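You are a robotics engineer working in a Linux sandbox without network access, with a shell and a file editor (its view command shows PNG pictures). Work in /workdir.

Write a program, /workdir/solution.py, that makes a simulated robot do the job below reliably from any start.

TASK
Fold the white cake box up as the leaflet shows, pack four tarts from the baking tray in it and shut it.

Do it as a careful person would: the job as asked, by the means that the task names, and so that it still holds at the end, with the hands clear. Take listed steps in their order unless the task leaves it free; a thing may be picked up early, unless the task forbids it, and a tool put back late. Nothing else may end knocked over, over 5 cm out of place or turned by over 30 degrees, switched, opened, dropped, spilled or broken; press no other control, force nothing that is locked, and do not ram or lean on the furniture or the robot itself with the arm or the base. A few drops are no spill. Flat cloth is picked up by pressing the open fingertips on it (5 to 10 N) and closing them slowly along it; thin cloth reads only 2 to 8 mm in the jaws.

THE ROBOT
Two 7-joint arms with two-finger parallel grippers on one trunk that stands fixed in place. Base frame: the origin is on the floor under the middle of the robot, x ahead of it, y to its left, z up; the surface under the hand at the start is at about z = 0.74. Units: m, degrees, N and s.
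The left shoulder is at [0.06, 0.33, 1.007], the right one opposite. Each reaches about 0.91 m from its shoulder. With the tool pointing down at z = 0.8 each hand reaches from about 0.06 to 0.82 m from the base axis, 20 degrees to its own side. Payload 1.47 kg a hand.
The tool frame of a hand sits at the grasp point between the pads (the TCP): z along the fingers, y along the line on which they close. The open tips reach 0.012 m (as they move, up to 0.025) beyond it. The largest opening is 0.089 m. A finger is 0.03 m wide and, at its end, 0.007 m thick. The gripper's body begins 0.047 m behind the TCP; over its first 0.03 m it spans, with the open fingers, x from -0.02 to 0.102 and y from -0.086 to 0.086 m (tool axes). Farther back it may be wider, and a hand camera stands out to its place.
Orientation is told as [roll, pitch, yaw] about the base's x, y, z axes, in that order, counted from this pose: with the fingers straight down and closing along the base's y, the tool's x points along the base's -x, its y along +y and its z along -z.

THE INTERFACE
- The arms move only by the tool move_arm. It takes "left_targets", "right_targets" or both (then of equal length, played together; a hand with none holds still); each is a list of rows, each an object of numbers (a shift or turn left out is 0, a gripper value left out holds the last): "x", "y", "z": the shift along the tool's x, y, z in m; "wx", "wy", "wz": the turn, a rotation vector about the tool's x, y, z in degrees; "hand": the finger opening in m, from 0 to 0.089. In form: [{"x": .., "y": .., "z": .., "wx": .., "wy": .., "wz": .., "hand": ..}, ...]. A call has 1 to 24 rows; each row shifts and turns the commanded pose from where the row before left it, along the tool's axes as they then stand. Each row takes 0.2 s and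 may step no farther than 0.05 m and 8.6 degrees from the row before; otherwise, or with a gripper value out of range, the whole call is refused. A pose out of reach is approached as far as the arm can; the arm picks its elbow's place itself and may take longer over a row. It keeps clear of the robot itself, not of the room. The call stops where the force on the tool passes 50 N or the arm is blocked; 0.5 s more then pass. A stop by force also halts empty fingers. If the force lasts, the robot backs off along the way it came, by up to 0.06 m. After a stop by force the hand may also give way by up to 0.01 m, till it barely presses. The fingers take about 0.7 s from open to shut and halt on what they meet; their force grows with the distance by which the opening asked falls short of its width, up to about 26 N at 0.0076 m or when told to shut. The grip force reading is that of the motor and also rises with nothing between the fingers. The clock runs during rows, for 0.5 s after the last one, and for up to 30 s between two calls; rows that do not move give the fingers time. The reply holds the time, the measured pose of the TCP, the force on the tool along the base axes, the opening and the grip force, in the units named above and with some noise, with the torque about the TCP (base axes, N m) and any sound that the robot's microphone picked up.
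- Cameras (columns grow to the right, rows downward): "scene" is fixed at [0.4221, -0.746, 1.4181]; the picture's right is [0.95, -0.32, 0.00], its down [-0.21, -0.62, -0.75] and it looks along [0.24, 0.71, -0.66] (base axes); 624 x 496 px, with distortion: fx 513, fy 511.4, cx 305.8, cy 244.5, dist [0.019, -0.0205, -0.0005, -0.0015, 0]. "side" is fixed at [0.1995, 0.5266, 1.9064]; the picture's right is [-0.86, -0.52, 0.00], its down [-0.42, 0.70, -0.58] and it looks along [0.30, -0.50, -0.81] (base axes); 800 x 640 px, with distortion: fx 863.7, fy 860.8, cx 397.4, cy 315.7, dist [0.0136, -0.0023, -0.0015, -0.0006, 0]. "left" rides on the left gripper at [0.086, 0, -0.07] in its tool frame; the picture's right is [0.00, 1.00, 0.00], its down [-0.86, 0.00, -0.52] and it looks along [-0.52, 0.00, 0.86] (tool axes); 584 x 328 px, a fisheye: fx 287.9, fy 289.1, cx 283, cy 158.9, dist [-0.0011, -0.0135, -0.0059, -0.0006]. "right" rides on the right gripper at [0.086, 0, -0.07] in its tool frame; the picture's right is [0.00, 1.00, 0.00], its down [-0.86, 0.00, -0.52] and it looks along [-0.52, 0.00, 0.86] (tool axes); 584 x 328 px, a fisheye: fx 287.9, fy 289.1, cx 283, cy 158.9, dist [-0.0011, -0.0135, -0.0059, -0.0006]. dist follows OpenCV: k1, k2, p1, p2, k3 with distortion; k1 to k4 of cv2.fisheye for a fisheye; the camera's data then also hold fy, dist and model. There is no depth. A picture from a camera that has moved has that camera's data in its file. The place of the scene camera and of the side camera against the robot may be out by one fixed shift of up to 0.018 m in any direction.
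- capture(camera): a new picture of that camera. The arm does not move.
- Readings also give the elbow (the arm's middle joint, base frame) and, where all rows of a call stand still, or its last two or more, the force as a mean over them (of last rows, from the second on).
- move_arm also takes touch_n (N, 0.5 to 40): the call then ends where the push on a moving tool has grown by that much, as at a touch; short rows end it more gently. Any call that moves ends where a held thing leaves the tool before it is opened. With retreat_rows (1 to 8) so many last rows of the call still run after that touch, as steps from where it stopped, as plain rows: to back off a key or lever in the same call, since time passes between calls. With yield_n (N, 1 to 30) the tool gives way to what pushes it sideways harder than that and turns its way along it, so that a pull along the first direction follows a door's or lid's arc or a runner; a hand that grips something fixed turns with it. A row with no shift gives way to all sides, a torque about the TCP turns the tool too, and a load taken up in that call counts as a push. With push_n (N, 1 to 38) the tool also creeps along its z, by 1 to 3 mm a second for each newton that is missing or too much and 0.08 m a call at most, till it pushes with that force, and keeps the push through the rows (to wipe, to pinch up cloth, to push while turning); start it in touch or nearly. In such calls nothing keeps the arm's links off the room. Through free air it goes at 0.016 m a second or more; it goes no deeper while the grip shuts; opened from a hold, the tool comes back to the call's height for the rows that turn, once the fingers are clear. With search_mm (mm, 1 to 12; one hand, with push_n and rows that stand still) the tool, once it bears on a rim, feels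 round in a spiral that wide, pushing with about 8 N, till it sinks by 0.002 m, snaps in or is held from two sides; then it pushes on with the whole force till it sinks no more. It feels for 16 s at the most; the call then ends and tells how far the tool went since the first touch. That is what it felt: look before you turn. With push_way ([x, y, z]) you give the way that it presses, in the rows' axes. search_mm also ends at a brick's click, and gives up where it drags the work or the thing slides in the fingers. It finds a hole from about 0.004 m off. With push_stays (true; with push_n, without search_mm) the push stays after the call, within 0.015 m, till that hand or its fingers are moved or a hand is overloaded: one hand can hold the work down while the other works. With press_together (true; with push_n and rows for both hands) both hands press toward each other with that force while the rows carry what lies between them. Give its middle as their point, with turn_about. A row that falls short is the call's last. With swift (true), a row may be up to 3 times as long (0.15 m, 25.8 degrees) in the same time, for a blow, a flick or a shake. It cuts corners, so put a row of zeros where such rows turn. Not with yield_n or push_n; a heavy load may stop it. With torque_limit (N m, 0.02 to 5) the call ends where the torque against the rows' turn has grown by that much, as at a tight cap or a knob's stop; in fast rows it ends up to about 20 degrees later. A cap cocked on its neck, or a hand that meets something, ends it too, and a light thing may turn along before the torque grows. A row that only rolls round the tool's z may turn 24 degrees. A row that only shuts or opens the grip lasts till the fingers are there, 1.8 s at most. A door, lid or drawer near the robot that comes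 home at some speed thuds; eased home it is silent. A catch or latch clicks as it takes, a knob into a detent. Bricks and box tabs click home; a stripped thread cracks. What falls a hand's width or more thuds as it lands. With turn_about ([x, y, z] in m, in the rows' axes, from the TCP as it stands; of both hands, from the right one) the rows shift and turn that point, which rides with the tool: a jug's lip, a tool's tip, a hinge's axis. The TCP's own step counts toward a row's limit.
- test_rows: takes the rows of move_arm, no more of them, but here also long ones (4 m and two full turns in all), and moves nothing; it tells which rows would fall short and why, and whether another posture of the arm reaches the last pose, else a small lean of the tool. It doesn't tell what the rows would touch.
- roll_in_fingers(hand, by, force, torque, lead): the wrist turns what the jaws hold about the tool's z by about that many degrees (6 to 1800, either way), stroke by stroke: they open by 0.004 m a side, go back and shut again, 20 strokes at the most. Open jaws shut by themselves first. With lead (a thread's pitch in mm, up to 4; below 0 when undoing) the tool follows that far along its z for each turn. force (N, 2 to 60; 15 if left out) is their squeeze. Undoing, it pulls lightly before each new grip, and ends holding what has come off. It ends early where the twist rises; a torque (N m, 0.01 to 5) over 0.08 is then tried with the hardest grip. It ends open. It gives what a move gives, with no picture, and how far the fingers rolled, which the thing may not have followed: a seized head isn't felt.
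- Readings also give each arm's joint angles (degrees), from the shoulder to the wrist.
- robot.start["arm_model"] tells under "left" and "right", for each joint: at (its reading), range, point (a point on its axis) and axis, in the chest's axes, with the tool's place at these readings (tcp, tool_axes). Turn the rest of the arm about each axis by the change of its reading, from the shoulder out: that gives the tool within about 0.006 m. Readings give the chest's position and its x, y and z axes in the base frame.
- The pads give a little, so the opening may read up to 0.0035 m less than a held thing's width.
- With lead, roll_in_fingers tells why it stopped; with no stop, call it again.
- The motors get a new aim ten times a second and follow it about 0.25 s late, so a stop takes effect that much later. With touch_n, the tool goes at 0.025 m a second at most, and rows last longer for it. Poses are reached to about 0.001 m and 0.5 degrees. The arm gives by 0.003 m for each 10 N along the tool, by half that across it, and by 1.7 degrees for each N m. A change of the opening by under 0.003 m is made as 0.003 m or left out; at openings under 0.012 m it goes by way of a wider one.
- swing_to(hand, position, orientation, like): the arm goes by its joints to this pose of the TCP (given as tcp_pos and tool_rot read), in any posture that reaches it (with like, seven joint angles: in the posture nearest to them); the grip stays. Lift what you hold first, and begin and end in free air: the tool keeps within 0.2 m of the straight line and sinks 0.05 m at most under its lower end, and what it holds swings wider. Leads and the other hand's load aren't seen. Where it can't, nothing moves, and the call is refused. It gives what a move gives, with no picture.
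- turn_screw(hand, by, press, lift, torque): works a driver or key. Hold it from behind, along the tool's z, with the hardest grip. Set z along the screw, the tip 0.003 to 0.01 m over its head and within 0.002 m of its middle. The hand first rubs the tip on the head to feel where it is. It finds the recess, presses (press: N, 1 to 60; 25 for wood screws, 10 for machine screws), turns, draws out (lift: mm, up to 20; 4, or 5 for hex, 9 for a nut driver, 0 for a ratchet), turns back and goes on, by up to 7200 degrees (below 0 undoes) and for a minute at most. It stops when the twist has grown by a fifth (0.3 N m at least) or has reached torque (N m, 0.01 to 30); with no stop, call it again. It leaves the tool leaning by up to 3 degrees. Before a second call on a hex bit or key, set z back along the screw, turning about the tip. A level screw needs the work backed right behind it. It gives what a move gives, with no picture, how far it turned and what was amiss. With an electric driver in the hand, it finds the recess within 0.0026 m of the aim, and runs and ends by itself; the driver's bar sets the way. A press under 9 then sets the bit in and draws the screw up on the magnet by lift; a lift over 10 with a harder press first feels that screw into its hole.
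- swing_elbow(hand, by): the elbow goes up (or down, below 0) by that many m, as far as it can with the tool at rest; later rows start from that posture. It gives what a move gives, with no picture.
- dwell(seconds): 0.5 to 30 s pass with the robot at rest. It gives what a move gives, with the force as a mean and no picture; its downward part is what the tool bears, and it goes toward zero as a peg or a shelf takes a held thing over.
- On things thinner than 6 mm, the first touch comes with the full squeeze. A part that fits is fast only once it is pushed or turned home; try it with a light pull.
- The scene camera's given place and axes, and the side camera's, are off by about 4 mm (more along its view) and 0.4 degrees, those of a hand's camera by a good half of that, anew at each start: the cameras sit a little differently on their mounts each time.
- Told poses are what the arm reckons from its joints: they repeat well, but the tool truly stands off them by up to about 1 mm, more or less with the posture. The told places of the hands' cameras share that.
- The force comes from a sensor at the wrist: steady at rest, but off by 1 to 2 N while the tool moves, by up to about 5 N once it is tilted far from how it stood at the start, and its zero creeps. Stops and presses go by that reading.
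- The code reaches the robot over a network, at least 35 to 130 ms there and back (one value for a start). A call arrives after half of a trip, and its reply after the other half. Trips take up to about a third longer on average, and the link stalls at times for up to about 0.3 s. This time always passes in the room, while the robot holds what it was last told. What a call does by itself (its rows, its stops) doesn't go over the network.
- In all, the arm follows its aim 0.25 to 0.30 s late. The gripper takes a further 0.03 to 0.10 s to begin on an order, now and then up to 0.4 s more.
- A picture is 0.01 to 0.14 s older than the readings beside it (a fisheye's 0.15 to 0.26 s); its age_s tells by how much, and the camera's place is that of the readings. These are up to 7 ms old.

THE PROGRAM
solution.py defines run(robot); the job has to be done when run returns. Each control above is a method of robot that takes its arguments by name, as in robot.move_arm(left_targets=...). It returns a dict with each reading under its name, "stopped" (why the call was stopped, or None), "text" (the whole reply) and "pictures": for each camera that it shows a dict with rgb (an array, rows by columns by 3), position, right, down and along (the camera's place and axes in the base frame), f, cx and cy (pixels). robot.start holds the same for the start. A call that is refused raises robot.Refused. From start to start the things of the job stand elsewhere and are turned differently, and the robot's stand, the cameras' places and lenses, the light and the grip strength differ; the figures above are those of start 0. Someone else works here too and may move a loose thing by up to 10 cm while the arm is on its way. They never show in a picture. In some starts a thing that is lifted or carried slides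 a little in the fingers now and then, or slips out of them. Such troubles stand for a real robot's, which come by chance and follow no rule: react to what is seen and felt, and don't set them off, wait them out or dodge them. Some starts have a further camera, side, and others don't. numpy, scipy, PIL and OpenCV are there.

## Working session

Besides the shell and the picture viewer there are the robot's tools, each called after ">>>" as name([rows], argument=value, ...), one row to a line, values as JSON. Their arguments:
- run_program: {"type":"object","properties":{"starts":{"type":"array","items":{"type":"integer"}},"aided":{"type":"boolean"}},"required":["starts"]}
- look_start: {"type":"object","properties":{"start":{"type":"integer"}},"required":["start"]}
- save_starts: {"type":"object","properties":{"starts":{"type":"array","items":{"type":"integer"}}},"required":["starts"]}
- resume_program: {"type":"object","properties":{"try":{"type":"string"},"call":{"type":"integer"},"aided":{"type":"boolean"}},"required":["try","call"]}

Start 0 reads:
time: 0.0
left_tcp_pos: [0.4279, 0.1759, 1.019]
left_tool_rot: [0.0, 0.0, 0.0]
left_ft_force: [0.0, 0.0, 0.0]
left_torque: [0.0, 0.0, 0.0]
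left_grip_width: 0.0888
left_grip_force: 0.1
left_joint angles: [73.2, -22.0, -43.6, 123.6, -15.6, 73.3, -143.6]
left_elbow: [0.0731, 0.4121, 1.293]
right_tcp_pos: [0.4364, -0.1527, 0.9997]
right_tool_rot: [-0.1, 0.1, 0.0]
right_ft_force: [0.0, 0.0, 0.0]
right_torque: [0.0, 0.0, 0.0]
right_grip_width: 0.0888
right_grip_force: 0.1
right_joint angles: [66.7, -14.6, -37.9, 123.4, -9.6, 68.6, -146.8]
right_elbow: [0.0759, -0.3739, 1.3009]
chest position: [-0.0, -0.0, 1.007]
chest axes: [[1.0, 0.0, 0.0], [0.0, 1.0, 0.0], [0.0, 0.0, 1.0]]
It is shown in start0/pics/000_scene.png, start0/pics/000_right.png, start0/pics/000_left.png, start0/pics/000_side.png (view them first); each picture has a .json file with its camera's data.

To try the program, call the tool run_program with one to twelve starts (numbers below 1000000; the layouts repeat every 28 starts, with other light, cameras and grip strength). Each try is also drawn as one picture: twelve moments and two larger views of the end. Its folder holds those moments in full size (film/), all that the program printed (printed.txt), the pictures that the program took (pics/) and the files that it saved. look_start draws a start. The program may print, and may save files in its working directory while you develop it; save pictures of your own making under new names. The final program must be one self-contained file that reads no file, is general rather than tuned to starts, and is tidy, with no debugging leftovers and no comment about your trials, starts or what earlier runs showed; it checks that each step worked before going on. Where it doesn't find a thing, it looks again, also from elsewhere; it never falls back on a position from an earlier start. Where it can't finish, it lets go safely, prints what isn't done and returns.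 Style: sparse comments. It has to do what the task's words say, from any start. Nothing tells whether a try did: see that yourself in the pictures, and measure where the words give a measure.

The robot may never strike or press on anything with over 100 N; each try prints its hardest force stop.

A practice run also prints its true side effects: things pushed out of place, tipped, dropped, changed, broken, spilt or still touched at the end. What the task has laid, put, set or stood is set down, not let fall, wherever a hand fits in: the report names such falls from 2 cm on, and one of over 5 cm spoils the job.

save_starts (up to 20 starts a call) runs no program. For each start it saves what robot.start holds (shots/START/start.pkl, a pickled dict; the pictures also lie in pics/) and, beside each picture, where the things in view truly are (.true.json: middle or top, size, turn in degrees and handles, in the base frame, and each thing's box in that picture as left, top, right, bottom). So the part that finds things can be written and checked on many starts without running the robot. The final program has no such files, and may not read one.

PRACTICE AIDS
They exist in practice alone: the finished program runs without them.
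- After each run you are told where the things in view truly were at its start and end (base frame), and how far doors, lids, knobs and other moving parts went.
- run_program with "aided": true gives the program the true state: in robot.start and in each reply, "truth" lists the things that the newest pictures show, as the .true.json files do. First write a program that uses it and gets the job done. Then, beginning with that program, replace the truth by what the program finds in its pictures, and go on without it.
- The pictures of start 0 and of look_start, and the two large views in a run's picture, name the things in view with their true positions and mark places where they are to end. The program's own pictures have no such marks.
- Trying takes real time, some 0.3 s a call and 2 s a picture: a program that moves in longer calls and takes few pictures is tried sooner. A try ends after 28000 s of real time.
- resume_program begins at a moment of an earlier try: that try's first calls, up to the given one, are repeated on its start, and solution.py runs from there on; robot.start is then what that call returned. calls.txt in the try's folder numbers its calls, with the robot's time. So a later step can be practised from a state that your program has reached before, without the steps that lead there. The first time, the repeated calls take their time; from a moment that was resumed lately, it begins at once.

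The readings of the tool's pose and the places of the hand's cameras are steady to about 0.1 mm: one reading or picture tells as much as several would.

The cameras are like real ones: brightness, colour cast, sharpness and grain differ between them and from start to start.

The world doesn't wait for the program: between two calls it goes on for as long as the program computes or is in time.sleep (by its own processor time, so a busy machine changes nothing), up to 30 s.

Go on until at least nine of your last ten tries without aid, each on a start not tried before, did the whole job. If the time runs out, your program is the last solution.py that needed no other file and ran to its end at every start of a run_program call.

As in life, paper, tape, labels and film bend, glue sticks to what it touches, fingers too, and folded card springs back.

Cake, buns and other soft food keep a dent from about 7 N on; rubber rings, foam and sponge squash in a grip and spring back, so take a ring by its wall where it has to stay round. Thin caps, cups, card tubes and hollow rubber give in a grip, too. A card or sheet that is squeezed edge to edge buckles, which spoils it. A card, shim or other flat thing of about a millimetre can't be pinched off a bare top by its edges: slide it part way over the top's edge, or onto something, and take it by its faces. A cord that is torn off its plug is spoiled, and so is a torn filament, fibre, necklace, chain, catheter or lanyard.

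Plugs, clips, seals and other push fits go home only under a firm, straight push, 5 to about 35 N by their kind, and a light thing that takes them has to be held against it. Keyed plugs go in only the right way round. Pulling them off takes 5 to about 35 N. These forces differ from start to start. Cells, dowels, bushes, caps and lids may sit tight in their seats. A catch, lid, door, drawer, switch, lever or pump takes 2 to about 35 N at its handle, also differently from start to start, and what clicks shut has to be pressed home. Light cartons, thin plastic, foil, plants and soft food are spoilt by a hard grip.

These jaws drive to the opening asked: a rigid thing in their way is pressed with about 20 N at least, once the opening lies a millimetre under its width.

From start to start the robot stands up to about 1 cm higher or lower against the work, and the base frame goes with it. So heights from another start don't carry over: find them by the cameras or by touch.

```bash
cd /workdir; ls -laR . | head -50; for f in start0/pics/*.json; do echo $f; cat $f; echo; done; nproc; free -g
```

```text
.:
total 16
drwxr-xr-x  4 agent agent 4096 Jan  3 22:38 .
drwxr-xr-x 22 root  root  4096 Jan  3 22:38 ..
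drwxr-xr-x  2 agent agent 4096 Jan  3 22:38 pics
drwxr-xr-x  3 agent agent 4096 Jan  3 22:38 start0

./pics:
total 8
drwxr-xr-x 2 agent agent 4096 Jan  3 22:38 .
drwxr-xr-x 4 agent agent 4096 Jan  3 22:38 ..

./start0:
total 12
drwxr-xr-x 3 agent agent 4096 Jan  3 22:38 .
drwxr-xr-x 4 agent agent 4096 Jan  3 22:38 ..
drwxr-xr-x 2 agent agent 4096 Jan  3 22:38 pics

./start0/pics:
total 1904
drwxr-xr-x 2 agent agent   4096 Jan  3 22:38 .
drwxr-xr-x 3 agent agent   4096 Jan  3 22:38 ..
-rw-r--r-- 1 agent agent    271 Jan  1  1970 000_left.json
-rw-r--r-- 1 agent agent 328800 Jan  1  1970 000_left.png
-rw-r--r-- 1 agent agent    276 Jan  1  1970 000_right.json
-rw-r--r-- 1 agent agent 315219 Jan  1  1970 000_right.png
-rw-r--r-- 1 agent agent    277 Jan  1  1970 000_scene.json
-rw-r--r-- 1 agent agent 441874 Jan  1  1970 000_scene.png
-rw-r--r-- 1 agent agent    276 Jan  1  1970 000_side.json
-rw-r--r-- 1 agent agent 834078 Jan  1  1970 000_side.png
start0/pics/000_left.json
{"position": [0.3424, 0.1752, 1.0888], "right": [-0.0003, 1.0, 0.0004], "down": [0.8559, 0.0, 0.5171], "along": [0.5171, 0.0005, -0.8559], "f": 287.9, "cx": 283.0, "cy": 158.9, "fy": 289.1, "dist": [-0.0011, -0.0135, -0.0059, -0.0006], "model": "fisheye", "age_s": 0.249}
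start0/pics/000_right.json
{"position": [0.3496, -0.1524, 1.0716], "right": [-0.001, 1.0, -0.0007], "down": [0.8567, 0.0011, 0.5159], "along": [0.5159, -0.0001, -0.8567], "f": 287.9, "cx": 283.0, "cy": 158.9, "fy": 289.1, "dist": [-0.0011, -0.0135, -0.0059, -0.0006], "model": "fisheye", "age_s": 0.175}
start0/pics/000_scene.json
{"position": [0.4221, -0.746, 1.4181], "right": [0.9474, -0.3201, 0.0], "down": [-0.2108, -0.6238, -0.7527], "along": [0.2409, 0.7131, -0.6584], "f": 513.0, "cx": 305.8, "cy": 244.5, "fy": 511.4, "dist": [0.019, -0.0205, -0.0005, -0.0015, 0], "model": "radial", "age_s": 0.098}
start0/pics/000_side.json
{"position": [0.1995, 0.5266, 1.9064], "right": [-0.8559, -0.5171, 0.0], "down": [-0.4212, 0.6972, -0.58], "along": [0.2999, -0.4964, -0.8146], "f": 863.7, "cx": 397.4, "cy": 315.7, "fy": 860.8, "dist": [0.0136, -0.0023, -0.0015, -0.0006, 0], "model": "radial", "age_s": 0.07}
2
               total        used        free      shared  buff/cache   available
Mem:               3           0           3           0           0           3
Swap:              0           0           0
```

View /workdir/start0/pics/000_scene.png

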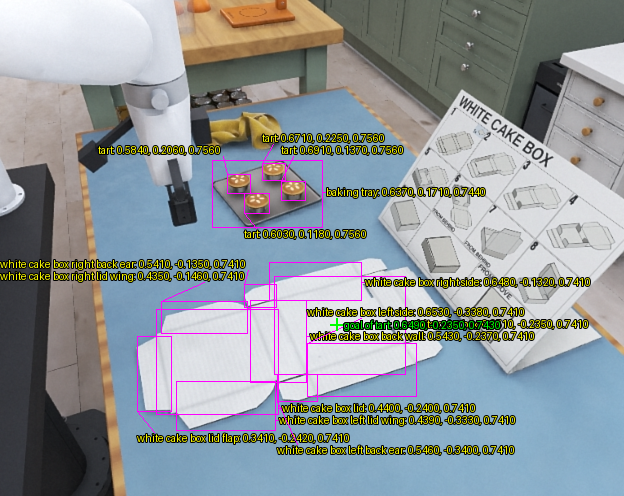

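View /workdir/start0/pics/000_side.png

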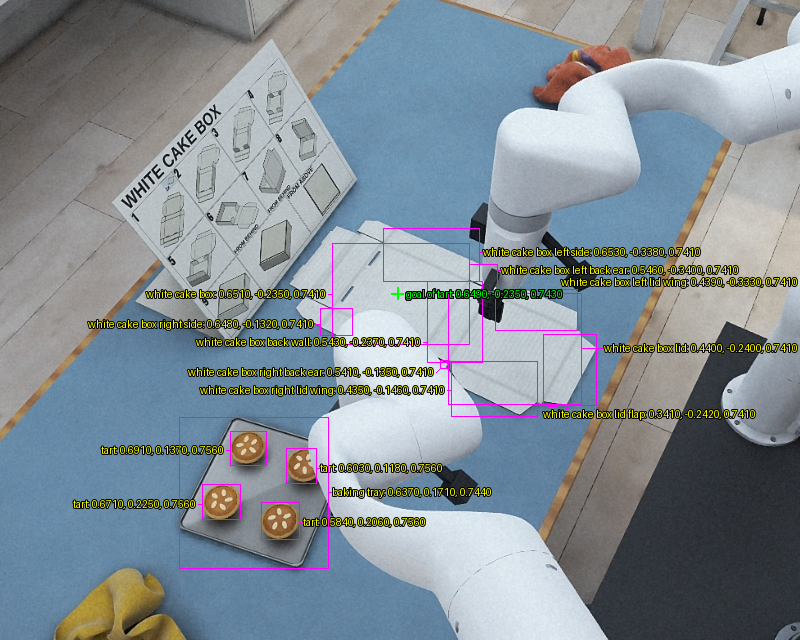

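View /workdir/start0/pics/000_left.png

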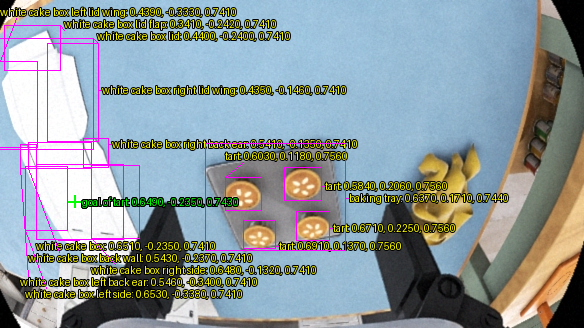

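View /workdir/start0/pics/000_right.png

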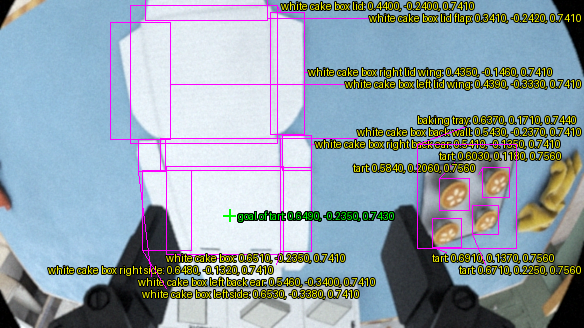

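>>> save_starts(starts=[0,1,2,3,4,5,6,7,8,9,10,11,12,13,14,15,16,17,18,19])

```text
shots/0: start.pkl, pics/000_scene.true.json, pics/000_right.true.json, pics/000_left.true.json, pics/000_side.true.json
shots/1: start.pkl, pics/000_scene.true.json, pics/000_right.true.json, pics/000_left.true.json, pics/000_side.true.json
shots/2: start.pkl, pics/000_scene.true.json, pics/000_right.true.json, pics/000_left.true.json, pics/000_side.true.json
shots/3: start.pkl, pics/000_scene.true.json, pics/000_right.true.json, pics/000_left.true.json, pics/000_side.true.json
shots/4: start.pkl, pics/000_scene.true.json, pics/000_right.true.json, pics/000_left.true.json, pics/000_side.true.json
shots/5: start.pkl, pics/000_scene.true.json, pics/000_right.true.json, pics/000_left.true.json, pics/000_side.true.json
shots/6: start.pkl, pics/000_scene.true.json, pics/000_right.true.json, pics/000_left.true.json, pics/000_side.true.json
shots/7: start.pkl, pics/000_scene.true.json, pics/000_right.true.json, pics/000_left.true.json, pics/000_side.true.json
shots/8: start.pkl, pics/000_scene.true.json, pics/000_right.true.json, pics/000_left.true.json, pics/000_side.true.json
shots/9: start.pkl, pics/000_scene.true.json, pics/000_right.true.json, pics/000_left.true.json, pics/000_side.true.json
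shots/10: start.pkl, pics/000_scene.true.json, pics/000_right.true.json, pics/000_left.true.json, pics/000_side.true.json
shots/11: start.pkl, pics/000_scene.true.json, pics/000_right.true.json, pics/000_left.true.json, pics/000_side.true.json
shots/12: start.pkl, pics/000_scene.true.json, pics/000_right.true.json, pics/000_left.true.json, pics/000_side.true.json
shots/13: start.pkl, pics/000_scene.true.json, pics/000_right.true.json, pics/000_left.true.json, pics/000_side.true.json
shots/14: start.pkl, pics/000_scene.true.json, pics/000_right.true.json, pics/000_left.true.json, pics/000_side.true.json
shots/15: start.pkl, pics/000_scene.true.json, pics/000_right.true.json, pics/000_left.true.json, pics/000_side.true.json
shots/16: start.pkl, pics/000_scene.true.json, pics/000_right.true.json, pics/000_left.true.json, pics/000_side.true.json
shots/17: start.pkl, pics/000_scene.true.json, pics/000_right.true.json, pics/000_left.true.json, pics/000_side.true.json
shots/18: start.pkl, pics/000_scene.true.json, pics/000_right.true.json, pics/000_left.true.json, pics/000_side.true.json
shots/19: start.pkl, pics/000_scene.true.json, pics/000_right.true.json, pics/000_left.true.json, pics/000_side.true.json
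```

>>> save_starts(starts=[20,21,22,23,24,25,26,27])

```text
shots/20: start.pkl, pics/000_scene.true.json, pics/000_right.true.json, pics/000_left.true.json, pics/000_side.true.json
shots/21: start.pkl, pics/000_scene.true.json, pics/000_right.true.json, pics/000_left.true.json, pics/000_side.true.json
shots/22: start.pkl, pics/000_scene.true.json, pics/000_right.true.json, pics/000_left.true.json, pics/000_side.true.json
shots/23: start.pkl, pics/000_scene.true.json, pics/000_right.true.json, pics/000_left.true.json, pics/000_side.true.json
shots/24: start.pkl, pics/000_scene.true.json, pics/000_right.true.json, pics/000_left.true.json, pics/000_side.true.json
shots/25: start.pkl, pics/000_scene.true.json, pics/000_right.true.json, pics/000_left.true.json, pics/000_side.true.json
shots/26: start.pkl, pics/000_scene.true.json, pics/000_right.true.json, pics/000_left.true.json, pics/000_side.true.json
shots/27: start.pkl, pics/000_scene.true.json, pics/000_right.true.json, pics/000_left.true.json, pics/000_side.true.json
```

```bash
cd /workdir; ls -R shots/0; python3 -c "
import json,pickle
for c in ['scene']:
    d=json.load(open(f'shots/0/pics/000_{c}.true.json'))
    print(json.dumps(d,indent=None))
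s=pickle.load(open('shots/0/start.pkl','rb'))
for k,v in s.items():
    if k!='pictures': print(k,v)
for k,v in s['pictures'].items():
    print(k,{a:(b if a!='rgb' else b.shape) for a,b in v.items()})
"; python3 -V; pip list 2>/dev/null
```

```text
shots/0:
pics
start.pkl

shots/0/pics:
000_left.json
000_left.png
000_left.true.json
000_right.json
000_right.png
000_right.true.json
000_scene.json
000_scene.png
000_scene.true.json
000_side.json
000_side.png
000_side.true.json
{"time_s": 0.0, "things": [{"name": "white cake box", "centre": [0.651, -0.235, 0.741], "size": [0.163, 0.173, 0.003], "yaw": 91.0, "tilt": 0, "foot_top_z": [0.74, 0.743], "box": [274, 276, 405, 374]}, {"name": "tart", "centre": [0.603, 0.118, 0.756], "size": [0.053, 0.052, 0.026], "yaw": 143.0, "tilt": 0, "foot_top_z": [0.744, 0.769], "box": [244, 193, 269, 213]}, {"name": "white cake box inside", "top": [0.649, -0.235, 0.743], "size": [0.136, 0.136], "yaw": 91.0}, {"name": "tart", "centre": [0.691, 0.137, 0.756], "size": [0.053, 0.052, 0.026], "yaw": 103.0, "tilt": 0, "foot_top_z": [0.744, 0.769], "box": [281, 181, 305, 200]}, {"name": "tart", "centre": [0.584, 0.206, 0.756], "size": [0.053, 0.052, 0.026], "yaw": -137.0, "tilt": 0, "foot_top_z": [0.744, 0.769], "box": [227, 174, 250, 193]}, {"name": "tart", "centre": [0.671, 0.225, 0.756], "size": [0.053, 0.052, 0.026], "yaw": -177.0, "tilt": 0, "foot_top_z": [0.744, 0.769], "box": [262, 163, 285, 180]}, {"name": "white cake box right lid wing", "centre": [0.435, -0.146, 0.741], "handles": [[0.425, -0.136, 0.741]], "moves": "turns", "axis": [1.0, 0.02, 0.0], "pivot": [0.438, -0.163, 0.741], "now": 0.0, "shut_open": [90.0, 0.0], "box": [161, 301, 247, 333]}, {"name": "white cake box lid", "centre": [0.44, -0.24, 0.741], "moves": "turns", "axis": [-0.02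, 1.0, 0.0], "pivot": [0.521, -0.238, 0.741], "now": 0.0, "shut_open": [90.0, 0.0], "box": [156, 309, 278, 414]}, {"name": "white cake box right back ear", "centre": [0.541, -0.135, 0.741], "handles": [[0.523, -0.139, 0.741]], "moves": "turns", "axis": [-0.02, 1.0, 0.0], "pivot": [0.565, -0.133, 0.741], "now": 0.0, "shut_open": [90.0, 0.0], "box": [244, 284, 276, 307]}, {"name": "white cake box lid flap", "centre": [0.341, -0.242, 0.741], "handles": [[0.331, -0.242, 0.741]], "moves": "turns", "axis": [-0.02, 1.0, 0.0], "pivot": [0.358, -0.242, 0.741], "now": 0.0, "shut_open": [90.0, 0.0], "box": [137, 336, 171, 411]}, {"name": "white cake box back wall", "centre": [0.543, -0.237, 0.741], "moves": "turns", "axis": [-0.02, 1.0, 0.0], "pivot": [0.564, -0.237, 0.741], "now": -0.0, "shut_open": [90.0, 0.0], "box": [250, 300, 306, 382]}, {"name": "white cake box left lid wing", "centre": [0.439, -0.333, 0.741], "handles": [[0.43, -0.344, 0.741]], "moves": "turns", "axis": [-1.0, -0.02, 0.0], "pivot": [0.441, -0.317, 0.741], "now": 0.0, "shut_open": [90.0, 0.0], "box": [176, 381, 275, 430]}, {"name": "white cake box right side", "centre": [0.648, -0.132, 0.741], "moves": "turns", "axis": [1.0, 0.02, 0.0], "pivot": [0.649, -0.153, 0.741], "now": 0.0, "shut_open": [90.0, 0.0], "box": [269, 262, 361, 300]}, {"name": "white cake box left back ear", "centre": [0.546, -0.34, 0.741], "handles": [[0.527, -0.332, 0.741]], "moves": "turns", "axis": [-0.02, 1.0, 0.0], "pivot": [0.57, -0.341, 0.741], "now": 0.0, "shut_open": [90.0, 0.0], "box": [277, 374, 317, 401]}, {"name": "baking tray", "centre": [0.637, 0.171, 0.744], "size": [0.19, 0.19, 0.008], "yaw": 103.0, "tilt": 0, "foot_top_z": [0.74, 0.748], "box": [212, 160, 322, 227]}, {"name": "white cake box left side", "centre": [0.653, -0.338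, 0.741], "moves": "turns", "axis": [-1.0, -0.02, 0.0], "pivot": [0.653, -0.316, 0.741], "now": 0.0, "shut_open": [90.0, 0.0], "box": [307, 343, 416, 396]}]}
stopped None
text time: 0.0
left_tcp_pos: [0.4279, 0.1759, 1.019]
left_tool_rot: [0.0, 0.0, 0.0]
left_ft_force: [0.0, 0.0, 0.0]
left_torque: [0.0, 0.0, 0.0]
left_grip_width: 0.0888
left_grip_force: 0.1
left_joint angles: [73.2, -22.0, -43.6, 123.6, -15.6, 73.3, -143.6]
left_elbow: [0.0731, 0.4121, 1.293]
right_tcp_pos: [0.4364, -0.1527, 0.9997]
right_tool_rot: [-0.1, 0.1, 0.0]
right_ft_force: [0.0, 0.0, 0.0]
right_torque: [0.0, 0.0, 0.0]
right_grip_width: 0.0888
right_grip_force: 0.1
right_joint angles: [66.7, -14.6, -37.9, 123.4, -9.6, 68.6, -146.8]
right_elbow: [0.0759, -0.3739, 1.3009]
chest position: [-0.0, -0.0, 1.007]
chest axes: [[1.0, 0.0, 0.0], [0.0, 1.0, 0.0], [0.0, 0.0, 1.0]]
time 0.0
left_tcp_pos [0.4279, 0.1759, 1.019]
left_tool_rot [0.0, 0.0, 0.0]
left_ft_force [0.0, 0.0, 0.0]
left_torque [0.0, 0.0, 0.0]
left_grip_width 0.0888
left_grip_force 0.1
left_joint angles [73.2, -22.0, -43.6, 123.6, -15.6, 73.3, -143.6]
left_elbow [0.0731, 0.4121, 1.293]
right_tcp_pos [0.4364, -0.1527, 0.9997]
right_tool_rot [-0.1, 0.1, 0.0]
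right_ft_force [0.0, 0.0, 0.0]
right_torque [0.0, 0.0, 0.0]
right_grip_width 0.0888
right_grip_force 0.1
right_joint angles [66.7, -14.6, -37.9, 123.4, -9.6, 68.6, -146.8]
right_elbow [0.0759, -0.3739, 1.3009]
chest position [-0.0, -0.0, 1.007]
chest axes [[1.0, 0.0, 0.0], [0.0, 1.0, 0.0], [0.0, 0.0, 1.0]]
arm_model {'left': {'at': [73.24, -21.99, -43.58, 123.62, -15.63, 73.28, -143.59], 'range': [[-175.0, 175.0], [-116.0, 118.0], [-175.0, 175.0], [-3.0, 181.0], [-175.0, 175.0], [-95.0, 178.0], [-175.0, 175.0]], 'point': [[0.06, 0.33, 0.0], [0.06, 0.33, 0.0], [0.0284, 0.435, 0.2717], [0.0732, 0.4117, 0.2859], [0.3668, 0.221, 0.2589], [0.3668, 0.221, 0.2589], [0.428, 0.1759, 0.162]], 'axis': [[0.0, 0.0, -1.0], [0.9575, 0.2883, 0.0], [0.1079, -0.3585, -0.9273], [0.5094, 0.8209, -0.2581], [-0.7707, 0.5686, 0.2875], [0.5937, 0.8047, 0.0001], [-0.0002, 0.0001, 1.0]], 'slides': [False, False, False, False, False, False, False], 'tcp': [0.428, 0.1759, 0.0122], 'tool_axes': [[-1.0, 0.0002, -0.0002], [0.0002, 1.0, -0.0001], [0.0002, -0.0001, -1.0]]}, 'right': {'at': [66.69, -14.59, -37.86, 123.39, -9.58, 68.58, -146.76], 'range': [[-175.0, 175.0], [-116.0, 118.0], [-175.0, 175.0], [-3.0, 181.0], [-175.0, 175.0], [-95.0, 178.0], [-175.0, 175.0]], 'point': [[0.06, -0.33, 0.0], [0.06, -0.33, 0.0], [0.0308, -0.3978, 0.2836], [0.0763, -0.3737, 0.294], [0.3732, -0.1943, 0.2396], [0.3732, -0.1943, 0.2396], [0.4366, -0.1527, 0.1425]], 'axis': [[0.0, 0.0, 1.0], [-0.9184, 0.3957, 0.0], [-0.0997, -0.2314, 0.9677], [-0.4901, 0.8579, 0.1546], [0.7779, 0.5104, -0.3665], [-0.5487, 0.836, -0.0002], [-0.0011, -0.0009, -1.0]], 'slides': [False, False, False, False, False, False, False], 'tcp': [0.4364, -0.1528, -0.0073], 'tool_axes': [[-1.0, -0.0007, 0.0011], [-0.0007, 1.0, -0.0009], [-0.0011, -0.0009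, -1.0]]}}
scene {'position': array([ 0.4221, -0.746 ,  1.4181]), 'right': array([ 0.9474, -0.3201,  0.    ]), 'down': array([-0.2108, -0.6238, -0.7527]), 'along': array([ 0.2409,  0.7131, -0.6584]), 'f': 513.0, 'cx': 305.8, 'cy': 244.5, 'fy': 511.4, 'dist': array([ 0.019 , -0.0205, -0.0005, -0.0015,  0.    ]), 'model': 'radial', 'age_s': 0.098, 'rgb': (496, 624, 3)}
right {'position': array([ 0.3496, -0.1524,  1.0716]), 'right': array([-1.e-03,  1.e+00, -7.e-04]), 'down': array([0.8567, 0.0011, 0.5159]), 'along': array([ 5.159e-01, -1.000e-04, -8.567e-01]), 'f': 287.9, 'cx': 283.0, 'cy': 158.9, 'fy': 289.1, 'dist': array([-0.0011, -0.0135, -0.0059, -0.0006]), 'model': 'fisheye', 'age_s': 0.175, 'rgb': (328, 584, 3)}
left {'position': array([0.3424, 0.1752, 1.0888]), 'right': array([-3.e-04,  1.e+00,  4.e-04]), 'down': array([0.8559, 0.    , 0.5171]), 'along': array([ 5.171e-01,  5.000e-04, -8.559e-01]), 'f': 287.9, 'cx': 283.0, 'cy': 158.9, 'fy': 289.1, 'dist': array([-0.0011, -0.0135, -0.0059, -0.0006]), 'model': 'fisheye', 'age_s': 0.249, 'rgb': (328, 584, 3)}
side {'position': array([0.1995, 0.5266, 1.9064]), 'right': array([-0.8559, -0.5171,  0.    ]), 'down': array([-0.4212,  0.6972, -0.58  ]), 'along': array([ 0.2999, -0.4964, -0.8146]), 'f': 863.7, 'cx': 397.4, 'cy': 315.7, 'fy': 860.8, 'dist': array([ 0.0136, -0.0023, -0.0015, -0.0006,  0.    ]), 'model': 'radial', 'age_s': 0.07, 'rgb': (640, 800, 3)}
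Python 3.13.15
```

```bash
cd /workdir; cat > truth.py <<'E'
import json,glob
def things(s):
    out=[]
    for c in ['scene','side','left','right']:
        try: d=json.load(open(f'shots/{s}/pics/000_{c}.true.json'))
        except Exception: continue
        for t in d['things']:
            t={k:v for k,v in t.items() if k!='box'}
            if t not in out: out.append(t)
    return out
E
python3 -c "
from truth import *
import pickle
for t in things(0): print(t)
for s in range(28):
    T=things(s)
    st=pickle.load(open(f'shots/{s}/start.pkl','rb'))
    b=[t for t in T if t['name']=='white cake box'][0]
    tr=[t for t in T if t['name']=='baking tray'][0]
    ta=[t for t in T if t['name']=='tart']
    print(s,b['centre'],b['size'],b['yaw'],b['foot_top_z'],'tray',tr['centre'],tr['size'],tr['yaw'],len(ta),ta[0]['size'],list(st['pictures']),set(t['name'] for t in T if not t['name'].startswith('white')))
"; python3 -c "
import numpy,scipy,cv2,PIL;print(numpy.__version__,scipy.__version__,cv2.__version__,PIL.__version__)
import importlib
for m in ['mujoco','matplotlib','torch','numba','skimage','sklearn']:
    try: importlib.import_module(m);print(m,'ok')
    except Exception as e: print(m,e)
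"; which gcc g++ cc
```

```text
{'name': 'white cake box', 'centre': [0.651, -0.235, 0.741], 'size': [0.163, 0.173, 0.003], 'yaw': 91.0, 'tilt': 0, 'foot_top_z': [0.74, 0.743]}
{'name': 'tart', 'centre': [0.603, 0.118, 0.756], 'size': [0.053, 0.052, 0.026], 'yaw': 143.0, 'tilt': 0, 'foot_top_z': [0.744, 0.769]}
{'name': 'white cake box inside', 'top': [0.649, -0.235, 0.743], 'size': [0.136, 0.136], 'yaw': 91.0}
{'name': 'tart', 'centre': [0.691, 0.137, 0.756], 'size': [0.053, 0.052, 0.026], 'yaw': 103.0, 'tilt': 0, 'foot_top_z': [0.744, 0.769]}
{'name': 'tart', 'centre': [0.584, 0.206, 0.756], 'size': [0.053, 0.052, 0.026], 'yaw': -137.0, 'tilt': 0, 'foot_top_z': [0.744, 0.769]}
{'name': 'tart', 'centre': [0.671, 0.225, 0.756], 'size': [0.053, 0.052, 0.026], 'yaw': -177.0, 'tilt': 0, 'foot_top_z': [0.744, 0.769]}
{'name': 'white cake box right lid wing', 'centre': [0.435, -0.146, 0.741], 'handles': [[0.425, -0.136, 0.741]], 'moves': 'turns', 'axis': [1.0, 0.02, 0.0], 'pivot': [0.438, -0.163, 0.741], 'now': 0.0, 'shut_open': [90.0, 0.0]}
{'name': 'white cake box lid', 'centre': [0.44, -0.24, 0.741], 'moves': 'turns', 'axis': [-0.02, 1.0, 0.0], 'pivot': [0.521, -0.238, 0.741], 'now': 0.0, 'shut_open': [90.0, 0.0]}
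{'name': 'white cake box right back ear', 'centre': [0.541, -0.135, 0.741], 'handles': [[0.523, -0.139, 0.741]], 'moves': 'turns', 'axis': [-0.02, 1.0, 0.0], 'pivot': [0.565, -0.133, 0.741], 'now': 0.0, 'shut_open': [90.0, 0.0]}
{'name': 'white cake box lid flap', 'centre': [0.341, -0.242, 0.741], 'handles': [[0.331, -0.242, 0.741]], 'moves': 'turns', 'axis': [-0.02, 1.0, 0.0], 'pivot': [0.358, -0.242, 0.741], 'now': 0.0, 'shut_open': [90.0, 0.0]}
{'name': 'white cake box back wall', 'centre': [0.543, -0.237, 0.741], 'moves': 'turns', 'axis': [-0.02, 1.0, 0.0], 'pivot': [0.564, -0.237, 0.741], 'now': -0.0, 'shut_open': [90.0, 0.0]}
{'name': 'white cake box left lid wing', 'centre': [0.439, -0.333, 0.741], 'handles': [[0.43, -0.344, 0.741]], 'moves': 'turns', 'axis': [-1.0, -0.02, 0.0], 'pivot': [0.441, -0.317, 0.741], 'now': 0.0, 'shut_open': [90.0, 0.0]}
{'name': 'white cake box right side', 'centre': [0.648, -0.132, 0.741], 'moves': 'turns', 'axis': [1.0, 0.02, 0.0], 'pivot': [0.649, -0.153, 0.741], 'now': 0.0, 'shut_open': [90.0, 0.0]}
{'name': 'white cake box left back ear', 'centre': [0.546, -0.34, 0.741], 'handles': [[0.527, -0.332, 0.741]], 'moves': 'turns', 'axis': [-0.02, 1.0, 0.0], 'pivot': [0.57, -0.341, 0.741], 'now': 0.0, 'shut_open': [90.0, 0.0]}
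{'name': 'baking tray', 'centre': [0.637, 0.171, 0.744], 'size': [0.19, 0.19, 0.008], 'yaw': 103.0, 'tilt': 0, 'foot_top_z': [0.74, 0.748]}
{'name': 'white cake box left side', 'centre': [0.653, -0.338, 0.741], 'moves': 'turns', 'axis': [-1.0, -0.02, 0.0], 'pivot': [0.653, -0.316, 0.741], 'now': 0.0, 'shut_open': [90.0, 0.0]}
0 [0.651, -0.235, 0.741] [0.163, 0.173, 0.003] 91.0 [0.74, 0.743] tray [0.637, 0.171, 0.744] [0.19, 0.19, 0.008] 103.0 4 [0.053, 0.052, 0.026] ['scene', 'right', 'left', 'side'] {'tart', 'baking tray'}
1 [0.605, -0.146, 0.751] [0.163, 0.173, 0.003] -170.0 [0.75, 0.753] tray [0.572, 0.174, 0.754] [0.19, 0.19, 0.008] 62.0 4 [0.053, 0.052, 0.026] ['scene', 'right', 'left', 'side'] {'yellow napkin', 'tart', 'baking tray'}
2 [0.611, -0.182, 0.742] [0.163, 0.173, 0.003] -172.0 [0.741, 0.744] tray [0.607, 0.194, 0.745] [0.19, 0.19, 0.008] 112.0 4 [0.053, 0.052, 0.026] ['scene', 'right', 'left', 'side'] {'yellow napkin', 'tart', 'baking tray'}
3 [0.623, -0.069, 0.745] [0.163, 0.173, 0.003] -179.0 [0.744, 0.747] tray [0.609, 0.281, 0.748] [0.19, 0.19, 0.008] -6.0 4 [0.053, 0.052, 0.026] ['scene', 'right', 'left', 'side'] {'tart', 'baking tray'}
4 [0.671, -0.179, 0.735] [0.163, 0.173, 0.003] -173.0 [0.734, 0.737] tray [0.649, 0.162, 0.738] [0.19, 0.19, 0.008] 140.0 4 [0.053, 0.052, 0.026] ['scene', 'right', 'left', 'side'] {'yellow napkin', 'tart', 'baking tray'}
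5 [0.655, -0.297, 0.732] [0.163, 0.173, 0.003] -173.0 [0.73, 0.733] tray [0.698, 0.081, 0.734] [0.19, 0.19, 0.008] -57.0 4 [0.053, 0.052, 0.026] ['scene', 'right', 'left', 'side'] {'yellow napkin', 'tart', 'baking tray'}
2.3.5 1.16.1 4.12.0 12.3.0
mujoco ok
matplotlib No module named 'matplotlib'
torch No module named 'torch'
numba No module named 'numba'
skimage No module named 'skimage'
sklearn No module named 'sklearn'Traceback (most recent call last):
  File "<string>", line 9, in <module>
    tr=[t for t in T if t['name']=='baking tray'][0]
       ~~~~~~~~~~~~~~~~~~~~~~~~~~~~~~~~~~~~~~~~~~^^^
IndexError: list index out of range
which: no gcc in (/usr/local/sbin:/usr/local/bin:/usr/sbin:/usr/bin:/sbin:/bin)
which: no g++ in (/usr/local/sbin:/usr/local/bin:/usr/sbin:/usr/bin:/sbin:/bin)
which: no cc in (/usr/local/sbin:/usr/local/bin:/usr/sbin:/usr/bin:/sbin:/bin)
```

```bash
cd /workdir; mkdir -p v; python3 -c "
import cv2,numpy as np,pickle
for g in range(2):
  ims=[]
  for s in range(g*14,g*14+14):
    st=pickle.load(open(f'shots/{s}/start.pkl','rb'))
    im=cv2.resize(st['pictures']['scene']['rgb'][:,:,::-1],(500,400),interpolation=cv2.INTER_AREA)
    cv2.putText(im,str(s),(5,25),0,1,(0,0,255),2)
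    ims.append(im)
    print(s,{k:v['rgb'].shape for k,v in st['pictures'].items()})
  ims+= [ims[0]*0]*2
  cv2.imwrite(f'v/sc{g}.jpg',np.vstack([np.hstack(ims[i*4:i*4+4]) for i in range(4)]))
"
```

```text
0 {'scene': (496, 624, 3), 'right': (328, 584, 3), 'left': (328, 584, 3), 'side': (640, 800, 3)}
1 {'scene': (496, 624, 3), 'right': (328, 584, 3), 'left': (328, 584, 3), 'side': (640, 800, 3)}
2 {'scene': (496, 624, 3), 'right': (328, 584, 3), 'left': (328, 584, 3), 'side': (640, 800, 3)}
3 {'scene': (496, 624, 3), 'right': (328, 584, 3), 'left': (328, 584, 3), 'side': (640, 800, 3)}
4 {'scene': (496, 624, 3), 'right': (328, 584, 3), 'left': (328, 584, 3), 'side': (640, 800, 3)}
5 {'scene': (496, 624, 3), 'right': (328, 584, 3), 'left': (328, 584, 3), 'side': (640, 800, 3)}
6 {'scene': (496, 624, 3), 'right': (328, 584, 3), 'left': (328, 584, 3), 'side': (640, 800, 3)}
7 {'scene': (496, 624, 3), 'right': (328, 584, 3), 'left': (328, 584, 3), 'side': (640, 800, 3)}
8 {'scene': (496, 624, 3), 'right': (328, 584, 3), 'left': (328, 584, 3), 'side': (640, 800, 3)}
9 {'scene': (496, 624, 3), 'right': (328, 584, 3), 'left': (328, 584, 3), 'side': (640, 800, 3)}
10 {'scene': (496, 624, 3), 'right': (328, 584, 3), 'left': (328, 584, 3), 'side': (640, 800, 3)}
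11 {'scene': (496, 624, 3), 'right': (328, 584, 3), 'left': (328, 584, 3), 'side': (640, 800, 3)}
12 {'scene': (496, 624, 3), 'right': (328, 584, 3), 'left': (328, 584, 3), 'side': (640, 800, 3)}
13 {'scene': (496, 624, 3), 'right': (328, 584, 3), 'left': (328, 584, 3), 'side': (640, 800, 3)}
14 {'scene': (496, 624, 3), 'right': (328, 584, 3), 'left': (328, 584, 3), 'side': (640, 800, 3)}
15 {'scene': (496, 624, 3), 'right': (328, 584, 3), 'left': (328, 584, 3), 'side': (640, 800, 3)}
16 {'scene': (496, 624, 3), 'right': (328, 584, 3), 'left': (328, 584, 3), 'side': (640, 800, 3)}
17 {'scene': (496, 624, 3), 'right': (328, 584, 3), 'left': (328, 584, 3), 'side': (640, 800, 3)}
18 {'scene': (496, 624, 3), 'right': (328, 584, 3), 'left': (328, 584, 3), 'side': (640, 800, 3)}
19 {'scene': (496, 624, 3), 'right': (328, 584, 3), 'left': (328, 584, 3), 'side': (640, 800, 3)}
20 {'scene': (496, 624, 3), 'right': (328, 584, 3), 'left': (328, 584, 3), 'side': (640, 800, 3)}
21 {'scene': (496, 624, 3), 'right': (328, 584, 3), 'left': (328, 584, 3), 'side': (640, 800, 3)}
22 {'scene': (496, 624, 3), 'right': (328, 584, 3), 'left': (328, 584, 3), 'side': (640, 800, 3)}
23 {'scene': (496, 624, 3), 'right': (328, 584, 3), 'left': (328, 584, 3), 'side': (640, 800, 3)}
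24 {'scene': (496, 624, 3), 'right': (328, 584, 3), 'left': (328, 584, 3), 'side': (640, 800, 3)}
25 {'scene': (496, 624, 3), 'right': (328, 584, 3), 'left': (328, 584, 3), 'side': (640, 800, 3)}
26 {'scene': (496, 624, 3), 'right': (328, 584, 3), 'left': (328, 584, 3), 'side': (640, 800, 3)}
27 {'scene': (496, 624, 3), 'right': (328, 584, 3), 'left': (328, 584, 3), 'side': (640, 800, 3)}
```

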